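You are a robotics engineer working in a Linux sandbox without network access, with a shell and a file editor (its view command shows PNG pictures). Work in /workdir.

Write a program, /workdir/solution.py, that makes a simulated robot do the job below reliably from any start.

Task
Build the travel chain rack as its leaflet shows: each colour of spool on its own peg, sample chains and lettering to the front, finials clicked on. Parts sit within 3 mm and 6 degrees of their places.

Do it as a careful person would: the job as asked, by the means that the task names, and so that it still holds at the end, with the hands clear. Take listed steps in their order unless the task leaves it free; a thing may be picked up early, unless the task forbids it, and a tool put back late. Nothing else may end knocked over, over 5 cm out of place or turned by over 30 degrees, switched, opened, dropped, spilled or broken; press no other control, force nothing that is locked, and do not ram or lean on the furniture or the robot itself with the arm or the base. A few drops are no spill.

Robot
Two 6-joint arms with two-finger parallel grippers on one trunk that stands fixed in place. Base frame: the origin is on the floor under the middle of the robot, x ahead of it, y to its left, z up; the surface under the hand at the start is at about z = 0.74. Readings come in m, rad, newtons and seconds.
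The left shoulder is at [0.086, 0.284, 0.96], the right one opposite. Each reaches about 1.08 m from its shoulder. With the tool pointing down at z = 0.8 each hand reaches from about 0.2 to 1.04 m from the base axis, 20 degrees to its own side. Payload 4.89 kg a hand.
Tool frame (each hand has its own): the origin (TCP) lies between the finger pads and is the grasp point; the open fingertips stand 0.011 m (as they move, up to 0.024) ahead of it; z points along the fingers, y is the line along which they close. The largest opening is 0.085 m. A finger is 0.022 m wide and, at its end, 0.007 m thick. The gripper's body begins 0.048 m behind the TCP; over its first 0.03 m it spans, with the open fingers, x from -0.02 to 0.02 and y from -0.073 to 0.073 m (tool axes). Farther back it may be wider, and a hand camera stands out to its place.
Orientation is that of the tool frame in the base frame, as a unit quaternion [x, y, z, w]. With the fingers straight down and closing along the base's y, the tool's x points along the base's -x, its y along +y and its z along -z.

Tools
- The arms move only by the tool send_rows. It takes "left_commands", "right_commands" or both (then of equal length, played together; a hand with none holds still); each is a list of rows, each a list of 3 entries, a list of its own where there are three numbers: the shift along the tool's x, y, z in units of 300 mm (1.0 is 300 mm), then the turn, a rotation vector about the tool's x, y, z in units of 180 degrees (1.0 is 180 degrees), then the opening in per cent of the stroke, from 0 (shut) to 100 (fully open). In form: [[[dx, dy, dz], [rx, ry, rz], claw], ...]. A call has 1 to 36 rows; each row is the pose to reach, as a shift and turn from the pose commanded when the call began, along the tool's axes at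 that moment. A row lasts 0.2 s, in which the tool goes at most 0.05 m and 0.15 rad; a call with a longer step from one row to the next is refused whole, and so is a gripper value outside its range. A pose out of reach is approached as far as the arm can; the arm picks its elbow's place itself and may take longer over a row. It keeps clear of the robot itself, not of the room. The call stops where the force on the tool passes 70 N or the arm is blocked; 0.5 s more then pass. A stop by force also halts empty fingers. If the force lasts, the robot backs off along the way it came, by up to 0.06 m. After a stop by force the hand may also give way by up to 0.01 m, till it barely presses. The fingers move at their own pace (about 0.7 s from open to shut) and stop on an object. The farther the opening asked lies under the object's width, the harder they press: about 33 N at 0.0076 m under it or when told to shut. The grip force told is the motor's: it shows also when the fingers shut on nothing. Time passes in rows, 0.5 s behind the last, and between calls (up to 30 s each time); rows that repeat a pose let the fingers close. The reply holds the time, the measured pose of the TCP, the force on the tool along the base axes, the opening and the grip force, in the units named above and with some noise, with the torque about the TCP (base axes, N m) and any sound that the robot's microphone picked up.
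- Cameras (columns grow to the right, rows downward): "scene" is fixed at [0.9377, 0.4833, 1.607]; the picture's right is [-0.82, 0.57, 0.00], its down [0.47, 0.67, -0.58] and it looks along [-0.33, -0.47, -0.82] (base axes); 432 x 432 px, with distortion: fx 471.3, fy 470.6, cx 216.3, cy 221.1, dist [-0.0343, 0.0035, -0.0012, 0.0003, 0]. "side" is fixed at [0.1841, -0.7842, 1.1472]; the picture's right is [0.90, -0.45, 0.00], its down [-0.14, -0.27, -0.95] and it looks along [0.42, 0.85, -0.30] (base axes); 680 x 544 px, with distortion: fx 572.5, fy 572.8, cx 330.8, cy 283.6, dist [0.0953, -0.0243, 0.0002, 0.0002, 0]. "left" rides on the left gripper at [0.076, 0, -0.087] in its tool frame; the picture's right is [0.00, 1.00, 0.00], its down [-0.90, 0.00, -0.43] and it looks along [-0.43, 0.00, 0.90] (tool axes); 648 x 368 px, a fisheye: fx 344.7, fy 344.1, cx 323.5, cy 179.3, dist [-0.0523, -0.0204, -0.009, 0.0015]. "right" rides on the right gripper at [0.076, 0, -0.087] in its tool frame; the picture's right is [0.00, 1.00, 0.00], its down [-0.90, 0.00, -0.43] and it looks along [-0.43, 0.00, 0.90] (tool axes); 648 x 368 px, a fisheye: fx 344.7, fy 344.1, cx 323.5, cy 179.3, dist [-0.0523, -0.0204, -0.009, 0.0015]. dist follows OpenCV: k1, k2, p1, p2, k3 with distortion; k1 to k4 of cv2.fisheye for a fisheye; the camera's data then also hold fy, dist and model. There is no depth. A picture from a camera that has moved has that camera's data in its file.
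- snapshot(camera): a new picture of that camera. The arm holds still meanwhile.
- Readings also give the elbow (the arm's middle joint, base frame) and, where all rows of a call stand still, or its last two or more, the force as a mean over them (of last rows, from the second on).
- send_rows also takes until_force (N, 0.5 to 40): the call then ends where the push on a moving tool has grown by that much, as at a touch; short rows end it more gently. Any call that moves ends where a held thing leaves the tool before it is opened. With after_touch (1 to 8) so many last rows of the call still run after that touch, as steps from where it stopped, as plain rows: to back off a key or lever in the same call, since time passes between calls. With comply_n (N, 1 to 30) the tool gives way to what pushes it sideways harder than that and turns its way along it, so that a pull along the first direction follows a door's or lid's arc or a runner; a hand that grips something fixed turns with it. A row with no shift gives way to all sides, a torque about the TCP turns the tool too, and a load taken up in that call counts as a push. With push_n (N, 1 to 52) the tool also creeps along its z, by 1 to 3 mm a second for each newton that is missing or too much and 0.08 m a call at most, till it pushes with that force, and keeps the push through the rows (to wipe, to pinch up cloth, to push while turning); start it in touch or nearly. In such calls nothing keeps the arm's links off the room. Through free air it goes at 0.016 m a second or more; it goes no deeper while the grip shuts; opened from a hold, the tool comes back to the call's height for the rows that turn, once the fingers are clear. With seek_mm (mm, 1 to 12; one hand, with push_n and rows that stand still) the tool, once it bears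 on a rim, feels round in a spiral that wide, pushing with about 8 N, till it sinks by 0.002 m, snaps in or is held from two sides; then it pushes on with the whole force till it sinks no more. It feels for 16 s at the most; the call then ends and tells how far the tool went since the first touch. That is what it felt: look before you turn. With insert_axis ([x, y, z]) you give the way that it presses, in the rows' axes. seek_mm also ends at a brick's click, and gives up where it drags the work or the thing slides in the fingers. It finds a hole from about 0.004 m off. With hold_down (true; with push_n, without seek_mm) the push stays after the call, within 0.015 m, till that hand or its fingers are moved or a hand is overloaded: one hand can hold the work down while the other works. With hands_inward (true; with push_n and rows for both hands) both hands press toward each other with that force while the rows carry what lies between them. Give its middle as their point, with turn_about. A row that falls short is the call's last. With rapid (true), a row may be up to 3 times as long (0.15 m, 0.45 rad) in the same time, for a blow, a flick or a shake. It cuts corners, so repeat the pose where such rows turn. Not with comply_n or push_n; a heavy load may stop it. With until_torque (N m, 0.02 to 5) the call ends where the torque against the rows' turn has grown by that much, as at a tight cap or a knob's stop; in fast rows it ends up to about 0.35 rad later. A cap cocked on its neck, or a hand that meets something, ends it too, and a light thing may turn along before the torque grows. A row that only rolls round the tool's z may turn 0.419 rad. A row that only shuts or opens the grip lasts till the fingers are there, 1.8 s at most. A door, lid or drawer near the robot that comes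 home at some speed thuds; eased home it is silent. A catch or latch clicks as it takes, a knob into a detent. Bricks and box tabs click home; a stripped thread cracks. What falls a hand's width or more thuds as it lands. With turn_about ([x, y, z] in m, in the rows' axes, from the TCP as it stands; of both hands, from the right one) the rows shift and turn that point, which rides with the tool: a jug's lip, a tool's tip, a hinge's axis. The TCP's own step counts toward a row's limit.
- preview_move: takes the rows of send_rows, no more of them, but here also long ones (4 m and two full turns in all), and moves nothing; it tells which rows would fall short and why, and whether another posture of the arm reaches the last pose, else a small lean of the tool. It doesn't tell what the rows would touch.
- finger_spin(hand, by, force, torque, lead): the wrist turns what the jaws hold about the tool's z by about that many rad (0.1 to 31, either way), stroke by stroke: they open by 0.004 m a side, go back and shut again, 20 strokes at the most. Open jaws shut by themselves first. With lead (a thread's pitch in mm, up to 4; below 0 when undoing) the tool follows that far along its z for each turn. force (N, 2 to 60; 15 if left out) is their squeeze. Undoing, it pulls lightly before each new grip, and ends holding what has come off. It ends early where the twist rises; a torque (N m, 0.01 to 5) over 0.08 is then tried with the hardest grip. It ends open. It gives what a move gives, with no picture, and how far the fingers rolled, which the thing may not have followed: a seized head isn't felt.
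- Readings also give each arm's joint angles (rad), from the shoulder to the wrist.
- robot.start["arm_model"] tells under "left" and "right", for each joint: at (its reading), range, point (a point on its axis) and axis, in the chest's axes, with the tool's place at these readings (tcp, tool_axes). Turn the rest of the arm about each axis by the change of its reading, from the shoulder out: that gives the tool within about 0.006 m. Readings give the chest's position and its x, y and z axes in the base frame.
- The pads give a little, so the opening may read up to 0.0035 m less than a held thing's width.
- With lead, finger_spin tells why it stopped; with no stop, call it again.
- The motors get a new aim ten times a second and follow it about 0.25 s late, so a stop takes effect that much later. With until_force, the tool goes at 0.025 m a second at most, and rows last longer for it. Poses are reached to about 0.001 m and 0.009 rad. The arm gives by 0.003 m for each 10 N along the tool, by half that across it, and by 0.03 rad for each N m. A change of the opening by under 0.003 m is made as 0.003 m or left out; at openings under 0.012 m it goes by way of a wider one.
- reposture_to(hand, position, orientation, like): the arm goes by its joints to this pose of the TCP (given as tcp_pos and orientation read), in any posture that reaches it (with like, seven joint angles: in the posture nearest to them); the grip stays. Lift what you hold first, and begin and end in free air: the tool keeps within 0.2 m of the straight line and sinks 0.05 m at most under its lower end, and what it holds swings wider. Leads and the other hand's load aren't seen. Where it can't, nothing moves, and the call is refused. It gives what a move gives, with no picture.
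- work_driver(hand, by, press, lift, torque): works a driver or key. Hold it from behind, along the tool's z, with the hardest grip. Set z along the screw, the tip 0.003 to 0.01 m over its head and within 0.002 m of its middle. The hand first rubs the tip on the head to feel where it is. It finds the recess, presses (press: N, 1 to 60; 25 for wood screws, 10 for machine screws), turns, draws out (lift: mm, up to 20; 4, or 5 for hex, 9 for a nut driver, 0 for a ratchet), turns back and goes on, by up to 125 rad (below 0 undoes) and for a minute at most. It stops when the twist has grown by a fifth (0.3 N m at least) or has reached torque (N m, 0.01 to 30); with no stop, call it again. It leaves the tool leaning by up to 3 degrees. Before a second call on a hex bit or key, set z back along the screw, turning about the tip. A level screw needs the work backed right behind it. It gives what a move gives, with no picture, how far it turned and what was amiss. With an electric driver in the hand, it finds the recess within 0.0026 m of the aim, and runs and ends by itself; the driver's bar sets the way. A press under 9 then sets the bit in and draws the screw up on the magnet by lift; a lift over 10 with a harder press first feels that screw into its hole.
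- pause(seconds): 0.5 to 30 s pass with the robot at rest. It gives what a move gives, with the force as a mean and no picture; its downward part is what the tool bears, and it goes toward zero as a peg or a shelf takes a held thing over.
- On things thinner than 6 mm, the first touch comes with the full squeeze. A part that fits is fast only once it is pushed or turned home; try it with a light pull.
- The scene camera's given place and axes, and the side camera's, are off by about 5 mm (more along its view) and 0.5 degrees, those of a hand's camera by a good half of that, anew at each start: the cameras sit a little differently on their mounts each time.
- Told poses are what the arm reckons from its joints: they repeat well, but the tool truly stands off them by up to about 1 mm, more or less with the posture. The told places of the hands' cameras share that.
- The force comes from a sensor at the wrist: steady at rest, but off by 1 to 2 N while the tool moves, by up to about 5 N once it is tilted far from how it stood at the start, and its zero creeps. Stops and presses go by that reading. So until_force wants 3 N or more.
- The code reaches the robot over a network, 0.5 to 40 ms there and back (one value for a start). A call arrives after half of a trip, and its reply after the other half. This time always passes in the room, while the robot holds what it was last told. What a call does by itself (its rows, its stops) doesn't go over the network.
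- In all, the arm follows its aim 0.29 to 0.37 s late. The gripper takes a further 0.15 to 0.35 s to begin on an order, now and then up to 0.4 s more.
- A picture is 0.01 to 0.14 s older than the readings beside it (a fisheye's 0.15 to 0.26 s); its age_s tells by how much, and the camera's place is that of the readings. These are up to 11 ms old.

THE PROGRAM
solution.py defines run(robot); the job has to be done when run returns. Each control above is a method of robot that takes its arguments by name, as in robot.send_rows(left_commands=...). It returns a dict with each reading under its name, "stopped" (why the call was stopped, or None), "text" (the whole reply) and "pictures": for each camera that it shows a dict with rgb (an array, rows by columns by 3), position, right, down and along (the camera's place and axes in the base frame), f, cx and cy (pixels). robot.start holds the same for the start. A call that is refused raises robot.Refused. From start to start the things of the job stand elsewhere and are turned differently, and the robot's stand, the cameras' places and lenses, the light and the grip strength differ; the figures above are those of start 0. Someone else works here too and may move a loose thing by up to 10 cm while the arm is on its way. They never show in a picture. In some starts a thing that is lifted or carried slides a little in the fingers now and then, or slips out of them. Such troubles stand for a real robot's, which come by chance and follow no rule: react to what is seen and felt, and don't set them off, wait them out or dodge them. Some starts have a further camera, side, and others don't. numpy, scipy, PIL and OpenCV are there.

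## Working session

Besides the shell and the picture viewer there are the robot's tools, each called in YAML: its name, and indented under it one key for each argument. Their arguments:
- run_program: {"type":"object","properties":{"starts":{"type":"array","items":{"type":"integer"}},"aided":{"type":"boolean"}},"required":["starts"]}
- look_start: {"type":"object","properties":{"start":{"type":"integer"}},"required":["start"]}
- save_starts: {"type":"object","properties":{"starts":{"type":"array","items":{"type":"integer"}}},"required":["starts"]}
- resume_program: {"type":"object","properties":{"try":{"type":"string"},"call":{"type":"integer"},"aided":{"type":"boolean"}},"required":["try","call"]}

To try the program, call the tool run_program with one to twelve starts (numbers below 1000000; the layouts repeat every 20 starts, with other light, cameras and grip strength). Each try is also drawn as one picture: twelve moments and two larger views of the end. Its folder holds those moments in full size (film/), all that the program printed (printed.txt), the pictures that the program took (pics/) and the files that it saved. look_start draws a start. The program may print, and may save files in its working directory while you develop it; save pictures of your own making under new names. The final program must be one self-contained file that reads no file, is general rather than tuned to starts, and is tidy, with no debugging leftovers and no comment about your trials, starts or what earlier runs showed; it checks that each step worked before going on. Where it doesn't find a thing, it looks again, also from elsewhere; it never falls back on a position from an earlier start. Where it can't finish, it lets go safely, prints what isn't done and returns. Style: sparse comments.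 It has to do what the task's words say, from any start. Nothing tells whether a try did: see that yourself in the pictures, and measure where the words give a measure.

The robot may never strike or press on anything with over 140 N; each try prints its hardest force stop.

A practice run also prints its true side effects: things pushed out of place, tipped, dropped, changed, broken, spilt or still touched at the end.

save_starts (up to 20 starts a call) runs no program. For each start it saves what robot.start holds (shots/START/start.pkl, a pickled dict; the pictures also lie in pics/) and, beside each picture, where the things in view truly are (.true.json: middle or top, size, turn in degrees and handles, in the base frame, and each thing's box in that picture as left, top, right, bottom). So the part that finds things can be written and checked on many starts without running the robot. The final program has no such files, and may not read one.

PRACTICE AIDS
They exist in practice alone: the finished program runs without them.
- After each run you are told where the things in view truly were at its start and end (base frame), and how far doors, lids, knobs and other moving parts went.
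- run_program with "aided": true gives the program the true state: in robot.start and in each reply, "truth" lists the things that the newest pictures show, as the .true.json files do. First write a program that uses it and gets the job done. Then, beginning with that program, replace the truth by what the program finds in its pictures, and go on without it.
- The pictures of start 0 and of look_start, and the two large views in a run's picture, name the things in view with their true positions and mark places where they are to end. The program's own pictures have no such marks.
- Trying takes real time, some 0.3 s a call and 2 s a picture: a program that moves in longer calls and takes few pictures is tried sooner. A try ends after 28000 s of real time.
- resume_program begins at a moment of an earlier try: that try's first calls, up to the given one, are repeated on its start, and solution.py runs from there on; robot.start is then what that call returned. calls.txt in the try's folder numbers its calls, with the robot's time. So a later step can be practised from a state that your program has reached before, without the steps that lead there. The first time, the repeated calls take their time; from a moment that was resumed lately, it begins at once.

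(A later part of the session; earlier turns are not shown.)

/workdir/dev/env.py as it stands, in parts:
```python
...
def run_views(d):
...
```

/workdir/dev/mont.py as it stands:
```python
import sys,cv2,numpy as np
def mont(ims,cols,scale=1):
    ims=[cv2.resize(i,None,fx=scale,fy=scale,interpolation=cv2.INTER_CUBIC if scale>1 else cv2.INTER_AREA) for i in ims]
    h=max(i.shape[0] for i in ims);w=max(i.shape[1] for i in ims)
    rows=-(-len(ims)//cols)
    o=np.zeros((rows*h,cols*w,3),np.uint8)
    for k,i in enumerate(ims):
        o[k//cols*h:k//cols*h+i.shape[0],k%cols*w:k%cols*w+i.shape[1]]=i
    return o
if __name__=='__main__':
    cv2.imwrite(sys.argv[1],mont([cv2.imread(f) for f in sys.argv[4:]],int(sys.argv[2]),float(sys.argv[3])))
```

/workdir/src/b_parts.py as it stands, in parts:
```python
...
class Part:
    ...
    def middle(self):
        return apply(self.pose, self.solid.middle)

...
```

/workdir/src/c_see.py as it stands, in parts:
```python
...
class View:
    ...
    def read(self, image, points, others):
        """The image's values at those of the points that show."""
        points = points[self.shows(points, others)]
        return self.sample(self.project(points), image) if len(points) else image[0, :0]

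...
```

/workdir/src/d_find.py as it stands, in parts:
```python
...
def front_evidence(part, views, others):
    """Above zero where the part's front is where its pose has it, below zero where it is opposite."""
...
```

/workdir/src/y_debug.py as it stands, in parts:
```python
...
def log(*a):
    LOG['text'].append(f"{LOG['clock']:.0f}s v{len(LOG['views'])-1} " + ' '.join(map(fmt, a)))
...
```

```bash
cd /workdir; cat src/b_parts.py; cat src/c_see.py
```

```text
# ---------------------------------------------------------------- the kit and the hand
# In a part's frame x runs along the rack, y to its back and z up from the part's foot.

PEGS = (-60, -20, 20, 60)
SOLIDS = {
    'base': Solid([(-110, 110, -80, 80, 0, 7)] + plate(110, 80, 7, 21, 84.2, 95.8, [(-62.7, -37.3), (11.3, 60.7)])),
    'cheek': Solid([(-5, 5, y0, y1, 13, top) for y0, y1, top in (
        (-76, -69.2, 53), (-69.2, -53.2, 39), (-53.2, -10.2, 53), (-10.2, -4, 98), (-4, 12.4, 84), (12.4, 56, 98),
        (56, 76, 183))], [(0, 66, 3, 183, 205.6, 1)],
        blunt=[(-5, 5, *span) for span in ((-62, -38, 0, 13), (12, 60, 0, 13), (-39, -23, 53, 66), (27, 43, 98, 111))]),
    'shelf': Solid(plate(110, 17, 0, 10, 84.1, 95.9, [(-8.8, 8.8)]), [(x, 0, 3, 10, 36.3, 1) for x in PEGS]),
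    'bar': Solid([(-110, 110, -7, 7, 14, 52), (-83.5, 83.5, -7, 7, 0, 14),
                  (-110, -96.5, -7, 7, 0, 14), (96.5, 110, -7, 7, 0, 14)]),
    'rail': Solid([(-110, 110, -12, 12, 0, 5), (-110, -45.6, -12, 12, 5, 14), (45.6, 110, -12, 12, 5, 14),
                   (-45.6, 45.6, -12, -3.1, 5, 14), (-45.6, 45.6, 3.1, 12, 5, 14)],
                  bores=[(x, 0, 3.7, z) for x in (-90, 90) for z in (0, 14)]),
    'spool': Solid(rods=[(0, 0, 13.5, 0, 4.5, 0), (0, 0, 12.2, 4.5, 38.5, 0), (0, 0, 13.5, 38.5, 43, 0)],
                   bores=[(0, 0, 3.5, 0), (0, 0, 3.5, 43)]),
    'finial': Solid(rods=[(0, 0, 8, 0, 22, 1)], bores=[(0, 0, 3.4, 0)]),
    'sign': Solid([(-45, 45, -2.5, 2.5, 0, 50)]),
    'stand': Solid([(-55, 55, -115, 80, 0, 19)]),
    'easel': Solid([(-210, 210, 0, 150, 0, 4)]),
    'leaflet': Solid([(-210, 210, 0, 3, 0, 297)]),
}
RIDERS = {
    'stand': [('cheek', shift(-30, 0, 6)), ('cheek', shift(30, 0, 6)), ('sign', shift(0, -103.1, 10))],
    'easel': [('leaflet', shift(z=5) @ turn('x', -30))],
}
# the strokes of the word CHAIN on the sign's front, in x and z
WORD = [[(-18.5, 26.5), (-22, 28.3), (-26, 26.5), (-27.3, 22.5), (-26, 18.5), (-22, 16.8), (-18.5, 19)],
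        [(-13.3, 17), (-13.3, 28.5)], [(-13.3, 23), (-5, 23)], [(-5, 17), (-5, 28.5)],
        [(-0.5, 17), (4.3, 28.5), (9, 17)], [(1, 20), (7.5, 20)], [(13.3, 17), (13.3, 28.5)],
        [(18.5, 17), (18.5, 28.5), (26.7, 17), (26.7, 28.5)]]
MOUNT = shift(76.3, 0, -86.8) @ turn('y', -25.5) @ turn('z', 90)


class Part:
    def __init__(self, kind, pose=None, solid=None, colour=None):
        self.kind, self.pose, self.solid, self.colour = kind, pose, solid or SOLIDS[kind], colour
        self.seat = self.carrier = self.merit = None
        self.origin, self.lost = pose, False
        self.front_known = kind not in ('base', 'bar', 'sign')

    @property
    def name(self):
        return f'{self.colour} {self.kind}' if self.colour else self.kind

    @property
    def middle(self):
        return apply(self.pose, self.solid.middle)

    @property
    def bounds(self):
        corners = apply(self.pose, self.solid.corners)
        return np.array([corners.min(0), corners.max(0)])

    def at(self, pose):
        return Part(self.kind, pose, self.solid, self.colour)

    def distance(self, points):
        return self.solid.distance(apply(inv(self.pose), points))


def tip_reach(width):
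    """How far the fingertips stand ahead of the TCP at this opening."""
    return np.sqrt(57.5 ** 2 - (width / 2 - 5.7) ** 2) - 33.15


class Pads:
    """The silhouette of the finger pads, in the tool's frame."""
    HALF, CORNER = 11.0, 5.2

    def __init__(self, width):
        self.width = width

    def outline(self, eye):
        tip, half, r = tip_reach(self.width), self.HALF, self.CORNER
        x, y, z = np.eye(3)
        rows = []
        for s in (-1, 1):
            face = s * (self.width / 2 + 0.2)
            corner = np.array([half - r, face, tip - r])
            out = unit(np.cross(eye - corner, y))
            rows += [(np.linspace((-half, face, tip - 32), (-half, face, tip - r), 14), z, -x, 9 * x, 9 * x),
                     (np.linspace((r - half, face, tip), (half - r, face, tip), 10), x, z, -9 * z, -9 * z),
                     (corner + r * out + s * np.linspace(1, 6, 10)[:, None] * y, y, out, -9 * out, -9 * out)]
        return np.concatenate([np.stack(np.broadcast_arrays(*row), 1) for row in rows])


@lru_cache(64)
def fingers(width):
    tip, half = tip_reach(width), width / 2
    boxes = [(-15, 15, -42, 42, -104, -48)]
    for s in (-1, 1):
        boxes += [(-11, 11, s * half, s * (half + 7), tip - 38, tip),
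                  (-7, 7, s * half, s * (half + 13), tip - 38, tip - 6),
                  (-14, 14, s * half, s * (half + 16), tip - 44, tip - 37)]
        for a, b in ((0, 0.2), (0.2, 0.45), (0.45, 0.7), (0.7, 1)):
            outer = (half + 32) * (1 - b) + 74 * b
            inner = min(half, half * (1 - b) + 7 * b)
            deep = 15 if a == 0 else 20
            boxes.append((-deep, deep, s * inner, s * outer, tip - 42 - 50 * b - 12 * (b == 1), tip - 42 - 50 * a))
    return Solid(boxes)


@lru_cache(64)
def hand_points(width):
    """Points all over the fingers, the gripper's body and its camera."""
    boxes = [(-57, -30, -18, 18, -122, -83), (58, 100, -15, 15, -118, -82), (30, 80, -9, 9, -150, -100)]
    points = Solid([*fingers(width).boxes.reshape(-1, 6), *boxes], [(0, 0, 39, -200, -102, 0)]).skin
    cells = np.where(points[:, 2:] > -45, points / 2.5, points / 7).round()
    order = np.argsort(-norm(points[:, :2]) - points[:, 2])
    return points[order][np.unique(cells[order], axis=0, return_index=True)[1]]


# ---------------------------------------------------------------- pictures and model fitting

class View:
    """A picture from a hand's camera; it follows that hand's calibration."""
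    SHADES = np.float32([[1, 0, 1 / 3], [-1, -1, 1 / 3], [0, 1, 1 / 3]])
    BURNT = 248

    def __init__(self, picture, arm):
        self.soft = cv2.GaussianBlur(np.array(picture['rgb'], np.float32), (0, 0), 0.6)
        self.focal = np.array([picture['f'], picture['fy']])
        self.centre = np.array([picture['cx'], picture['cy']])
        self.bend = np.array(picture['dist'], float)
        self.arm, self.width, self.masks = arm, arm.width, {}
        axes = Rotation.from_matrix(np.array([picture[k] for k in ('right', 'down', 'along')]).T).as_matrix()
        self.tool = frame(axes @ MOUNT[:3, :3].T, arm.pose[:3, 3])

    @property
    def pose(self):
        return self.tool @ self.arm.mount

    @property
    def eye(self):
        return self.pose[:3, 3]

    @property
    def shades(self):
        """Log red and log blue against green, and log brightness."""
        return np.log(self.soft + 8) @ self.SHADES

    @cached_property
    def hue(self):
        """The shades against those of the table."""
        hue = self.shades - self.arm.cast
        table = hue[(norm(hue[..., :2]) < 0.04) & (np.abs(hue[..., 2]) < 0.7), 2]
        return hue - np.float32([0, 0, np.percentile(table, 60) if len(table) > 3000 else 0])

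    @cached_property
    def clear(self):
        """Where the picture shows neither its rim nor the fingers."""
        rows, columns = self.soft.shape[:2]
        inside = self.holds(np.dstack(np.meshgrid(np.arange(columns), np.arange(rows))), 6)
        return inside * self.beside([Part('fingers', self.tool, fingers(self.width))])

    def beside(self, parts):
        """Where the picture shows none of the parts."""
        mask = np.ones(self.soft.shape[:2], np.float32)
        for part in parts:
            for box in part.solid.hulls:
                pixels = self.project(apply(part.pose, grid(*[np.linspace(*span, 4) for span in box])))
                cv2.fillConvexPoly(mask, cv2.convexHull(pixels.astype(np.int32)), 0)
        return cv2.erode(mask, np.ones((5, 5)))

    def project(self, points):
        q, k = apply(inv(self.pose), points), self.bend
        off = norm(q[..., :2]) + 1e-9
        angle = np.arctan2(off, q[..., 2])
        s = np.minimum(angle, 1.1) ** 2
        radius = angle * (1 + s * (k[0] + s * (k[1] + s * (k[2] + s * k[3]))))
        return self.centre + self.focal * q[..., :2] * (radius / off)[..., None]

    def holds(self, pixels, rim=4):
        inside = ((pixels > rim) & (pixels < np.array(self.soft.shape[1::-1]) - 1 - rim)).all(-1)
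        return inside & (norm((pixels - self.centre) / self.focal) < 0.92)

    def shows(self, points, others=()):
        seen, eye = self.holds(self.project(points)), self.eye
        for other in [*others, Part('fingers', self.tool, fingers(self.width))]:
            if seen.any():
                back = inv(other.pose)
                seen[seen] = ~other.solid.hides(apply(back, points[seen]), apply(back, eye), 0.8)
        return seen

    def sample(self, pixels, image):
        flat = pixels.reshape(len(pixels), -1, 2).astype(np.float32)
        values = cv2.remap(image, flat[..., 0], flat[..., 1], cv2.INTER_CUBIC, borderMode=cv2.BORDER_REPLICATE)
        return values.reshape(pixels.shape[:-1] + image.shape[2:])

    def read(self, image, points, others):
        """The image's values at those of the points that show."""
        points = points[self.shows(points, others)]
        return self.sample(self.project(points), image) if len(points) else image[0, :0]

    def hues(self, points, others):
        return self.read(self.hue, points, others)


class Trace:
    """A part's outline in one view, with the picture's edge strength across it."""
    STEP = 0.5

    def __init__(self, view, part, reach, others=(), rough=False):
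        self.view, pose = view, part.pose
        rows = part.solid.outline(apply(inv(pose), view.eye))
        points, ways = apply(pose, rows[:, 0]), rows[:, 1:] @ pose[:3, :3].T
        pixels = view.project(points)
        slope = (view.project(points[:, None] + 0.01 * np.eye(3)) - pixels[:, None]) / 0.01
        tangent = np.einsum('nk,nkp->np', ways[:, 0], slope)
        normal = unit(tangent)[:, ::-1] * (1, -1)
        pull = np.einsum('nkp,np->nk', slope, normal)
        keep = view.holds(pixels) if part.kind == 'pads' else view.shows(points, others)
        keep &= norm(tangent) > 0.25 * norm(pull)
        for face, other in () if rough else ((2, 3), (3, 2)):
            # the two borders of a face seen nearly edge-on blur into one
            wide = np.abs((ways[:, face] * pull).sum(1))
            keep &= (wide > 3) | ((ways[:, other] * (view.eye - points)).sum(1) > 0)
        self.points, self.pull, self.count = points[keep], pull[keep], keep.sum()
        self.pixels, self.normal, self.rows = pixels[keep], normal[keep], rows[keep]  #D
        if not self.count:
            return
        across = np.arange(-reach - 1, reach + 1.1, self.STEP)
        lines = pixels[keep, None] + across[:, None] * normal[keep, None]
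        beside = unit(tangent[keep])[:, None, None] * np.array([-1.5, 0, 1.5])[:, None]
        colour = view.sample(lines[:, :, None] + beside, view.soft).mean(2)
        change = colour[:, 2:] - colour[:, :-2]
        grey = change.mean(-1, keepdims=True)
        level = ndimage.uniform_filter1d(colour[:, 1:-1].mean(-1), 41, axis=1, mode='nearest')
        self.strength = norm(grey + 2 * (change - grey)) / np.sqrt(level + 20)
        self.across = across[1:-1]

    def jacobian(self, pose):
        """Pixels across the outline for each small twist of what carries it, in that frame."""
        pull = self.pull @ pose[:3, :3]
        return np.hstack([pull, np.cross(apply(inv(pose), self.points), pull)])

    def misses(self, spread):
        """How far off the likeliest edge lies at each point, and how clear it is."""
        s = self.strength
        peak = (s[:, 1:-1] >= s[:, :-2]) & (s[:, 1:-1] > s[:, 2:])
        merit = peak * s[:, 1:-1] / (1 + (self.across[1:-1] / spread) ** 2)
        n, k = np.arange(self.count), merit.argmax(1) + 1
        a, b, c = s[n, k - 1], s[n, k], s[n, k + 1]
        miss = self.across[k] + self.STEP * np.clip((c - a) / (2 * (2 * b - a - c) + 1e-9), -1, 1)
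        return miss, peak.any(1) * b ** 4 / (b ** 4 + 0.7 ** 4)


def without(parts, *left_out):
    return [part for part in parts if part not in left_out]


def traces(parts, views, reach, others=(), rough=False):
    found = [Trace(view, part, reach, without(parts, part) + list(others), rough) for view in views for part in parts]
    return [t for t in found if t.count]


def agreement(found, least=12):
    """The share of the outline that lies on clear edges."""
    hits = [clear * (np.abs(miss) < 1.1) for miss, clear in (t.misses(1.5) for t in found)]
    return sum(h.sum() for h in hits) / max(sum(map(len, hits)), least)


def sweep(found, carrier, slack):
    """The twist within the slack that puts most of the outline on edges."""
    jacobian = np.concatenate([t.jacobian(carrier) for t in found])
    merit = np.concatenate([t.strength / (t.strength + 2) for t in found])
    keep = slice(None, None, len(merit) // 500 + 1)
    jacobian, merit = jacobian[keep], merit[keep]
    wide = slack * np.percentile(np.abs(jacobian), 80, axis=0)
    counts = (wide / 1.2).astype(int)
    while np.prod(2.0 * counts + 1) > 12000:
        counts[counts.argmax()] -= 1
    steps = grid(*[np.linspace(-s, s, 2 * n + 1) * (n > 0) for s, n in zip(slack, counts)])
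    index = np.rint((steps @ jacobian.T - found[0].across[0]) / Trace.STEP).astype(int)
    total = merit[np.arange(len(merit)), np.clip(index, 0, merit.shape[1] - 1)].mean(1)
    return steps[np.argmax(total * (1 - 0.03 * ((steps / slack) ** 2).sum(1)))]


def fit(parts, views, carrier, slack, others=()):
    """The move that puts the parts, as one, onto their edges in the views, and the agreement there.

    The slack is how far they may be off, along (mm) and about (degrees) the carrier's axes."""
    slack = np.r_[slack[:3], np.radians(slack[3:])] + 1e-6
    others = without(others, *parts)
    step = np.zeros(6)

    def traced(reach, rough=False):
        here = carrier @ twist(step)
        return here, traces([part.at(here @ inv(carrier) @ part.pose) for part in parts], views, reach, others, rough)

    here, found = traced(3)
    if found:
        views = [view for view in views if any(t.view is view for t in found)]
        reach = max(np.percentile(norm(t.jacobian(here) * slack), 90) for t in found)
        if reach > 2:
            step = sweep(traced(min(int(1.3 * reach) + 2, 45), rough=True)[1], here, slack)
    for spread in (3, 2, 1.5):
        here, found = traced(4)
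        if not found:
            return np.eye(4), 0.0
        jacobian = np.concatenate([t.jacobian(here) for t in found])
        miss, clear = np.concatenate([t.misses(spread) for t in found], axis=1)
        more = np.zeros(6)
        for _ in range(4):
            weight = clear / (1 + ((miss - jacobian @ more) * 2.5 / spread) ** 2)
            stiff = jacobian.T @ (jacobian * weight[:, None]) + np.diag(4 / slack ** 2)
            more = np.linalg.solve(stiff, jacobian.T @ (weight * miss) - 4 * step / slack ** 2)
        step = untwist(twist(step) @ twist(more))
    here, found = traced(3)
    return here @ inv(carrier), agreement(found)


def pads_of(view):
    return Part('pads', view.tool, Pads(view.width))


def calibrate_roughly(arm, views):
    """Finds the camera's colour cast from the table, and its place on the hand from the finger pads."""
    shades = np.concatenate([view.shades[view.soft.max(-1) < view.BURNT][::15] for view in views])
    shades = shades[shades[:, 2] > 4.4]
    count, reds, blues = np.histogram2d(*shades[:, :2].T, 80, [(-0.4, 0.4)] * 2)
    red, blue = np.unravel_index(ndimage.gaussian_filter(count, 1).argmax(), count.shape)
    arm.cast = np.median(shades[norm(shades[:, :2] - (reds[red], blues[blue]) - 0.005) < 0.04], 0)
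    for slack in ((9, 9, 14, 0, 0, 0), (2, 2, 4, 0, 0, 1.5)):
        steps = []
        for view in views:
            move, _ = fit([pads_of(view)], [view], frame(view.pose[:3, :3], view.tool[:3, 3]), slack)
            steps.append(untwist(inv(view.tool) @ inv(move) @ view.tool))
        arm.mount = twist(np.median(steps, 0)) @ arm.mount


def calibrate(arm, views, parts):
    """Refines the camera's place on the hand from the pads and from parts seen in many views."""
    parts = [part.at(part.pose) for part in parts]
    loose = np.r_[[3.0] * 3, [0.003] * 3, np.tile([5, 5, 0.01, 1e-5, 1e-5, 0.05], len(parts))]
    for reach, spread in ((6, 4), (4, 2.5), (3, 1.5), (3, 1.5)):
        stiff, push = np.diag(loose ** -2), np.zeros(len(loose))
        push[:6] = -untwist(inv(MOUNT) @ arm.mount) / loose[:6] ** 2
        found = [(None, Trace(view, pads_of(view), reach)) for view in views]
        for k, part in enumerate(parts):
            if part.kind not in ('easel', 'leaflet'):
                found += [(k, t) for t in traces([part], views, reach, without(parts, part))]
        for k, t in found:
            miss, clear = t.misses(spread)
            weight = clear / (1 + (miss * 2.5 / spread) ** 2) * (100 if k is None else 1)
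            jacobian = np.zeros((t.count, len(loose)))
            jacobian[:, :6] = -t.jacobian(t.view.pose)
            if k is not None:
                jacobian[:, 6 + 6 * k:12 + 6 * k] = t.jacobian(shift(*parts[k].middle))
            stiff += jacobian.T @ (jacobian * weight[:, None])
            push += jacobian.T @ (weight * miss)
        step = np.linalg.solve(stiff, push)
        arm.mount = arm.mount @ twist(step[:6])
        for k, part in enumerate(parts):
            carrier = shift(*part.middle)
            part.pose = carrier @ twist(step[6 + 6 * k:12 + 6 * k] * (1, 1, 0, 0, 0, 1)) @ inv(carrier) @ part.pose
```

```bash
cd /workdir/dev; export OMP_NUM_THREADS=1; cat show2.py; python show2.py 4 0.7 031_start22:108,109,110,111 031_start24:102,103,104,105 031_start28:132,133,134,135 031_start21:112,113,114,115; grep -h "read" ../runs/031_start2[5-7]/log.txt ../runs/029*/log.txt
```

```text
from env import *
# cols scale run:idx,idx ...
ims=[];sc=float(sys.argv[2])
for a in sys.argv[3:]:
    d,ii=a.split(':');V=run_views(d)
    for i in map(int,ii.split(',')):
        v=V[i];im=draw(v,v.parts if sc>0 else [],abs(sc),v.parts);cv2.putText(im,f'{d[9:]} {i}',(5,15),0,.5,(0,255,255),1);ims.append(im)
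cv2.imwrite('/workdir/v/a.png',mont(ims,int(sys.argv[1])))
976s v119 read [0.84 0.00 0.38 0.00]
666s v88 read [0.80 0.12 0.28 0.04]
776s v105 read [0.84 0.00 0.34 0.00]
416s v53 read [0.00 0.05 0.00 0.12]
449s v57 read [0.00 0.07 0.00 0.01]
525s v67 read [0.42 0.00 0.89 0.00]
525s v67 TROUBLE the sign reads the wrong way
617s v77 read [0.83 0.04 0.39 0.09]
320s v45 read [0.88 0.00 0.35 0.00]
376s v53 read [0.00 0.07 0.00 0.03]
604s v79 read [0.78 0.01 0.38 0.15]
663s v87 read [0.00 0.08 0.00 0.00]
405s v47 read [0.83 0.00 0.33 0.00]
468s v55 read [0.84 0.00 0.28 0.00]
```

View /workdir/v/a.png

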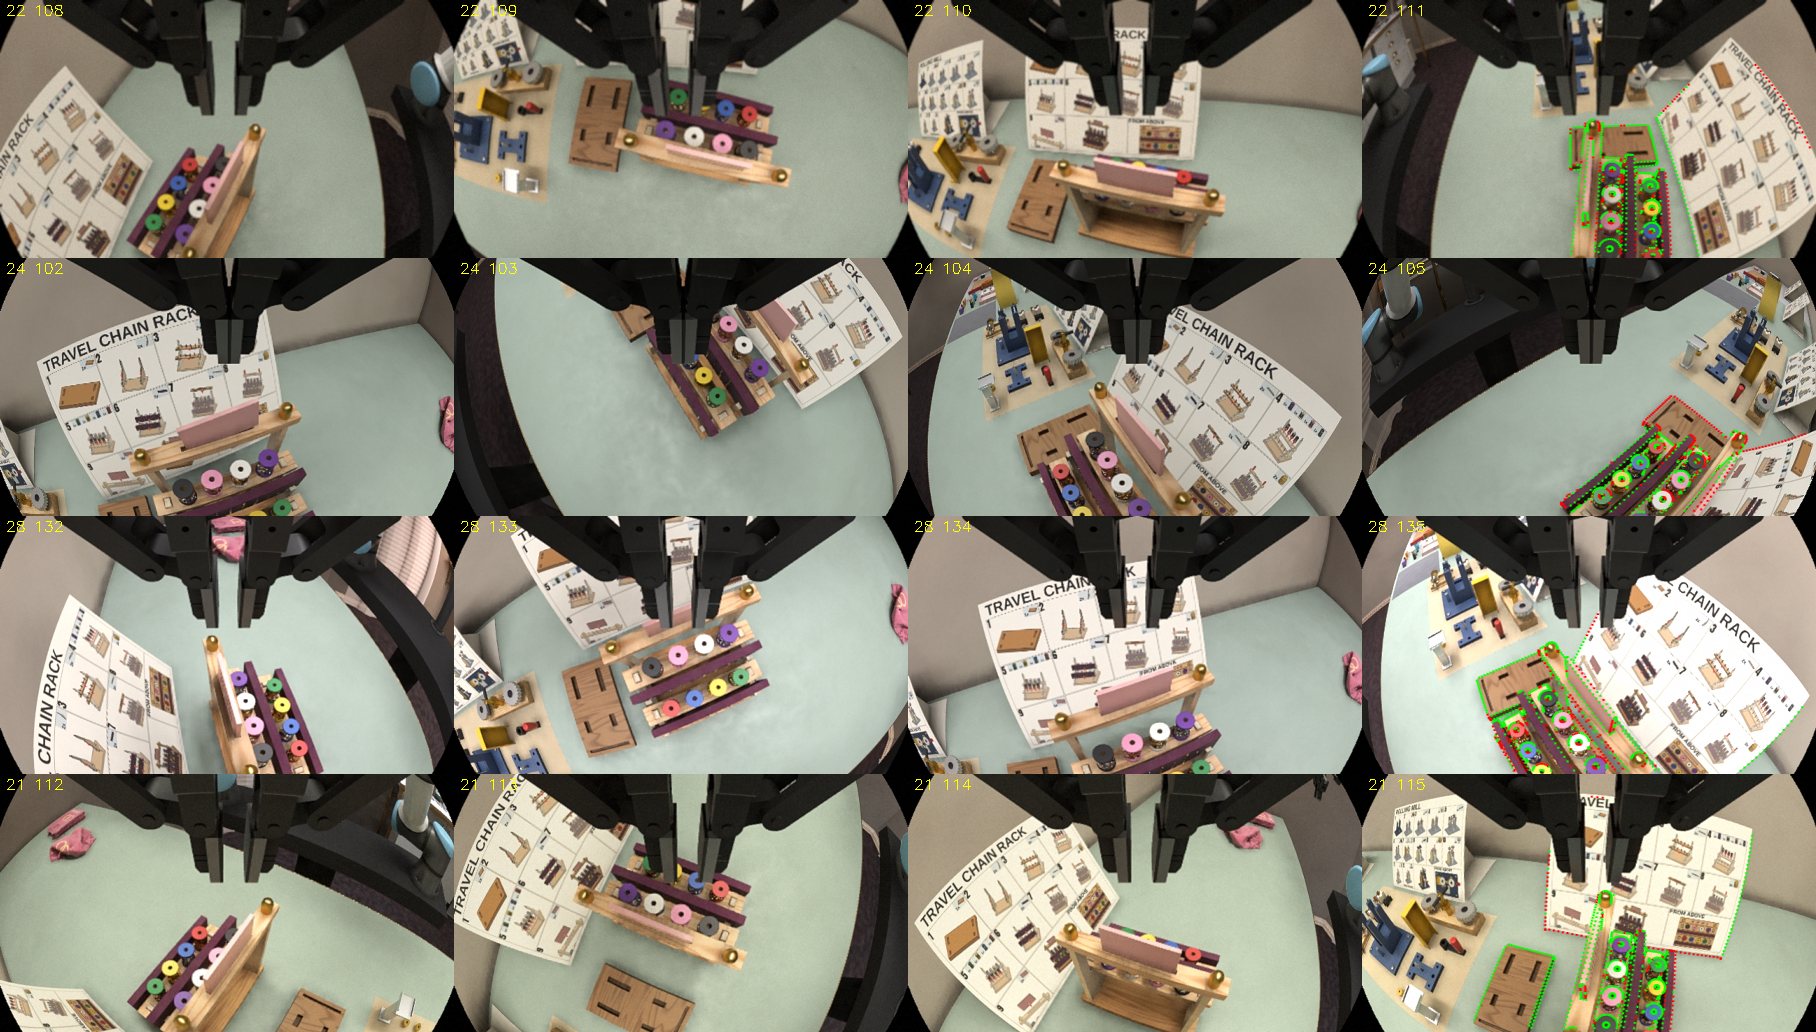

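```bash
cd /workdir/dev; export OMP_NUM_THREADS=1; cat env.py | head -60; cat > let5.py <<'E'
from env import *
import glob,re
for d in sorted(glob.glob('/workdir/runs/029_*')+glob.glob('/workdir/runs/03[01]_*')):
    t=open(d+'/log.txt').read()
    ks=[(int(m.group(1)),m.group(2)) for m in re.finditer(r'v(\d+) read (\[.*\])',t)]
    if not ks: continue
    V=run_views(d.split('/')[-1])
    for k,s in ks:
        vs=V[k-3:k+1]
        parts=next((v.parts for v in V[k::-1] if v.parts),None)
        sign=[p for p in parts if p.kind=='sign']
        if not sign: print(d[-12:],k,s,'no sign'); continue
        sign=sign[0]
        print(d[-12:],k,s,'z',round(sign.middle[2]),'ev %.2f'%front_evidence(sign,vs,parts),[round(front_evidence(sign,[v],parts),2) for v in vs])
E
python let5.py
```

```text
import glob,sys,pickle,json,time,os
sys.path.insert(0,'/workdir/dev')
from mont import mont
for f in sorted(glob.glob('/workdir/src/[a-y]*.py')):
    exec(compile(open(f).read(),f,'exec'))
np.set_printoptions(precision=2,suppress=True,linewidth=170)
class FakeArm:
    def __init__(s,side): s.mount=MOUNT.copy(); s.side=side; s.level=0.
def draw(view,parts,sc=2,others=()):
    im=cv2.resize(view.rgb[...,::-1],None,fx=sc,fy=sc,interpolation=cv2.INTER_CUBIC)
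    for part in parts:
        t=Trace(view,part,3,without(others,part))
        if not t.count: continue
        m,w=t.misses(1.5)
        for p,mm,ww in zip(t.pixels,m,w):
            q=(p+.5)*sc-.5
            cv2.circle(im,(int(q[0]*16),int(q[1]*16)),16 if sc>1 else 8,(0,255,0) if abs(mm)<.8 and ww>.5 else (0,0,255),-1,cv2.LINE_AA,4)
    return cv2.rotate(im,cv2.ROTATE_180)
KIND={'travel':'base','stepped':'cheek','peg':'shelf','velvet':'bar','grooved':'rail'}
def truth_parts(things):
    out=[]
    for t in things:
        w=t['name'].split()[0];k=KIND.get(w,'spool')
        p=Part(k,shift(t['centre'][0]*1e3,t['centre'][1]*1e3,t['foot_top_z'][0]*1e3)@turn('z',t['yaw']))
        if k=='spool': p.colour=w
        out.append(p)
    return out
def load(path):
    log=pickle.load(open(path,'rb'));arms={s:FakeArm(s) for s in('left','right')};V=[]
    for l in log:
        a=arms[l['side']];a.width=l['width'];a.pose=l['pose'];v=View(l['pic'],a);v.log=l;v.rgb=np.ascontiguousarray(l['pic']['rgb']);V.append(v)
    return V,arms
def truth_of(s): return truth_parts(json.load(open(f'/workdir/shots/{s%20}/pics/000_scene.true.json'))['things'])
SURV={int(f.split('start')[1].split('/')[0]):f for f in sorted(glob.glob('/workdir/runs/00[678]_*/log.pkl'))}
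def cached(s):
    V,arms=load(SURV[s]);A,K=pickle.load(open(f'/workdir/v/k{s}.pkl','rb'))
    for k,a in arms.items(): a.mount,a.level,a.cast=A[k]
    return V,arms,[Part(*k) for k in K]
def crop(v,p,r=30,sc=2):
    q=v.project(p);im=cv2.getRectSubPix(v.rgb[...,::-1].copy(),(2*r,2*r),(float(q[0]),float(q[1])))
    return cv2.resize(cv2.rotate(im,cv2.ROTATE_180),None,fx=sc,fy=sc,interpolation=cv2.INTER_CUBIC)
def run_views(d):
    out=[]
    for l in pickle.load(open(glob.glob(f'/workdir/runs/{d}/log.pkl')[-1],'rb')):
        a=FakeArm(l['side']);a.mount,a.level,a.cast=l['cal'];a.width=l['width'];a.pose=l['pose']
        pic=dict(l['pic']);pic['rgb']=cv2.imdecode(pic['rgb'],1);v=View(pic,a);v.rgb=pic['rgb'];v.log=l
        v.parts=[]
        for k,p,c,s in l.get('parts',[]): q=Part(k,p,None,c);q.seat=None if s is None else tuple(s);v.parts.append(q)
        out.append(v)
    return out
def surveyed(d):
    V=run_views(d);n=13 if int(d[:3])>10 else 11;P=[v.parts for v in V if v.parts][0];f=f'/workdir/v/cal{d}.pkl'
    cal=pickle.load(open(f,'rb')) if os.path.exists(f) else {}
    for side in ('left','right'):
        a=FakeArm(side);S=[v for v in V[:n] if v.arm.side==side]
        for v in S: v.arm=a
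        if side not in cal: calibrate_roughly(a,S);calibrate(a,S,P);cal[side]=a.mount,a.cast
        a.mount,a.cast=cal[side]
    pickle.dump(cal,open(f,'wb'));return V[:n],P
def mk_view(l):
/029_start20 53 [0.00 0.05 0.00 0.12] z 743 ev 4.36 [np.float64(0.95), np.float64(1.02), np.float64(1.26), np.float64(1.13)]
/029_start20 57 [0.00 0.07 0.00 0.01] z 743 ev 4.26 [np.float64(1.06), np.float64(1.14), np.float64(1.02), np.float64(1.05)]
/029_start20 67 [0.42 0.00 0.89 0.00] z 961 ev 0.96 [np.float64(0.0), np.float64(0.0), np.float64(0.96), np.float64(0.0)]
/029_start20 77 [0.83 0.04 0.39 0.09] z 961 ev 0.88 [np.float64(-0.35), np.float64(0.42), np.float64(0.0), np.float64(0.8)]
/029_start21 45 [0.88 0.00 0.35 0.00] z 784 ev 0.77 [np.float64(0.0), np.float64(0.0), np.float64(0.77), np.float64(0.0)]
/029_start21 53 [0.00 0.07 0.00 0.03] z 961 ev 0.05 [np.float64(0.0), np.float64(0.0), np.float64(0.05), np.float64(0.0)]
/029_start22 79 [0.78 0.01 0.38 0.15] z 785 ev 1.03 [np.float64(0.0), np.float64(0.0), np.float64(0.56), np.float64(0.48)]
/029_start22 87 [0.00 0.08 0.00 0.00] z 961 ev 0.87 [np.float64(0.0), np.float64(0.0), np.float64(0.87), np.float64(0.0)]
/029_start24 47 [0.83 0.00 0.33 0.00] z 783 ev 0.72 [np.float64(0.0), np.float64(0.0), np.float64(0.72), np.float64(0.0)]
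/029_start24 55 [0.84 0.00 0.28 0.00] z 961 ev 1.71 [np.float64(0.75), 0.0, np.float64(0.96), np.float64(0.0)]
/031_start21 95 [0.86 0.00 0.35 0.00] z 762 ev 4.77 [np.float64(1.26), np.float64(1.32), np.float64(1.08), np.float64(1.11)]
/031_start21 105 [0.48 0.00 0.79 0.04] z 765 ev 0.86 [np.float64(-0.0), np.float64(0.0), np.float64(0.37), np.float64(0.5)]
/031_start21 115 [0.00 0.08 0.00 0.03] z 961 ev 0.16 [np.float64(0.0), np.float64(0.0), np.float64(0.16), np.float64(0.0)]
/031_start22 101 [0.45 0.00 0.79 0.00] z 765 ev 0.61 [np.float64(0.24), np.float64(0.37), np.float64(0.0), 0.0]
/031_start22 111 [0.00 0.00 0.00 0.00] z 961 ev 0.90 [np.float64(0.0), np.float64(0.0), np.float64(0.9), np.float64(0.0)]
/031_start24 105 [0.11 0.00 0.00 0.00] z 961 ev -0.92 [np.float64(-0.64), 0.0, np.float64(-0.28), np.float64(0.0)]
/031_start25 119 [0.84 0.00 0.38 0.00] z 961 ev 1.41 [np.float64(0.0), 0.0, np.float64(0.71), np.float64(0.7)]
/031_start26 88 [0.80 0.12 0.28 0.04] z 961 ev 0.74 [np.float64(-0.08), np.float64(0.0), np.float64(0.0), np.float64(0.83)]
/031_start27 105 [0.84 0.00 0.34 0.00] z 961 ev 1.50 [np.float64(0.0), np.float64(0.54), np.float64(0.95), np.float64(0.0)]
/031_start28 135 [0.11 0.00 0.00 0.00] z 961 ev -0.91 [np.float64(0.0), 0.0, np.float64(-0.6), np.float64(-0.31)]
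/031_start30 99 [0.00 0.00 0.00 0.00] z 845 ev 0.00 [0.0, 0.0, 0.0, 0.0]
/031_start30 107 [0.00 0.10 0.00 0.08] no sign
/031_start30 124 [0.04 0.00 0.10 0.00] no sign
/031_start30 128 [0.08 0.00 0.08 0.00] no sign
/031_start30 149 [0.00 0.00 0.00 0.00] no sign
/031_start30 174 [0.00 0.00 0.00 0.00] no sign
/031_start30 186 [0.00 0.00 0.00 0.00] no sign
/031_start30 224 [0.00 0.00 0.00 0.00] no sign
/031_start30 249 [0.00 0.00 0.00 0.00] no sign
/031_start30 282 [0.00 0.00 0.00 0.00] no sign
/031_start30 299 [0.00 0.00 0.00 0.00] no sign
/031_start30 324 [0.00 0.00 0.00 0.00] no sign
/031_start30 336 [0.00 0.00 0.00 0.00] no sign
```

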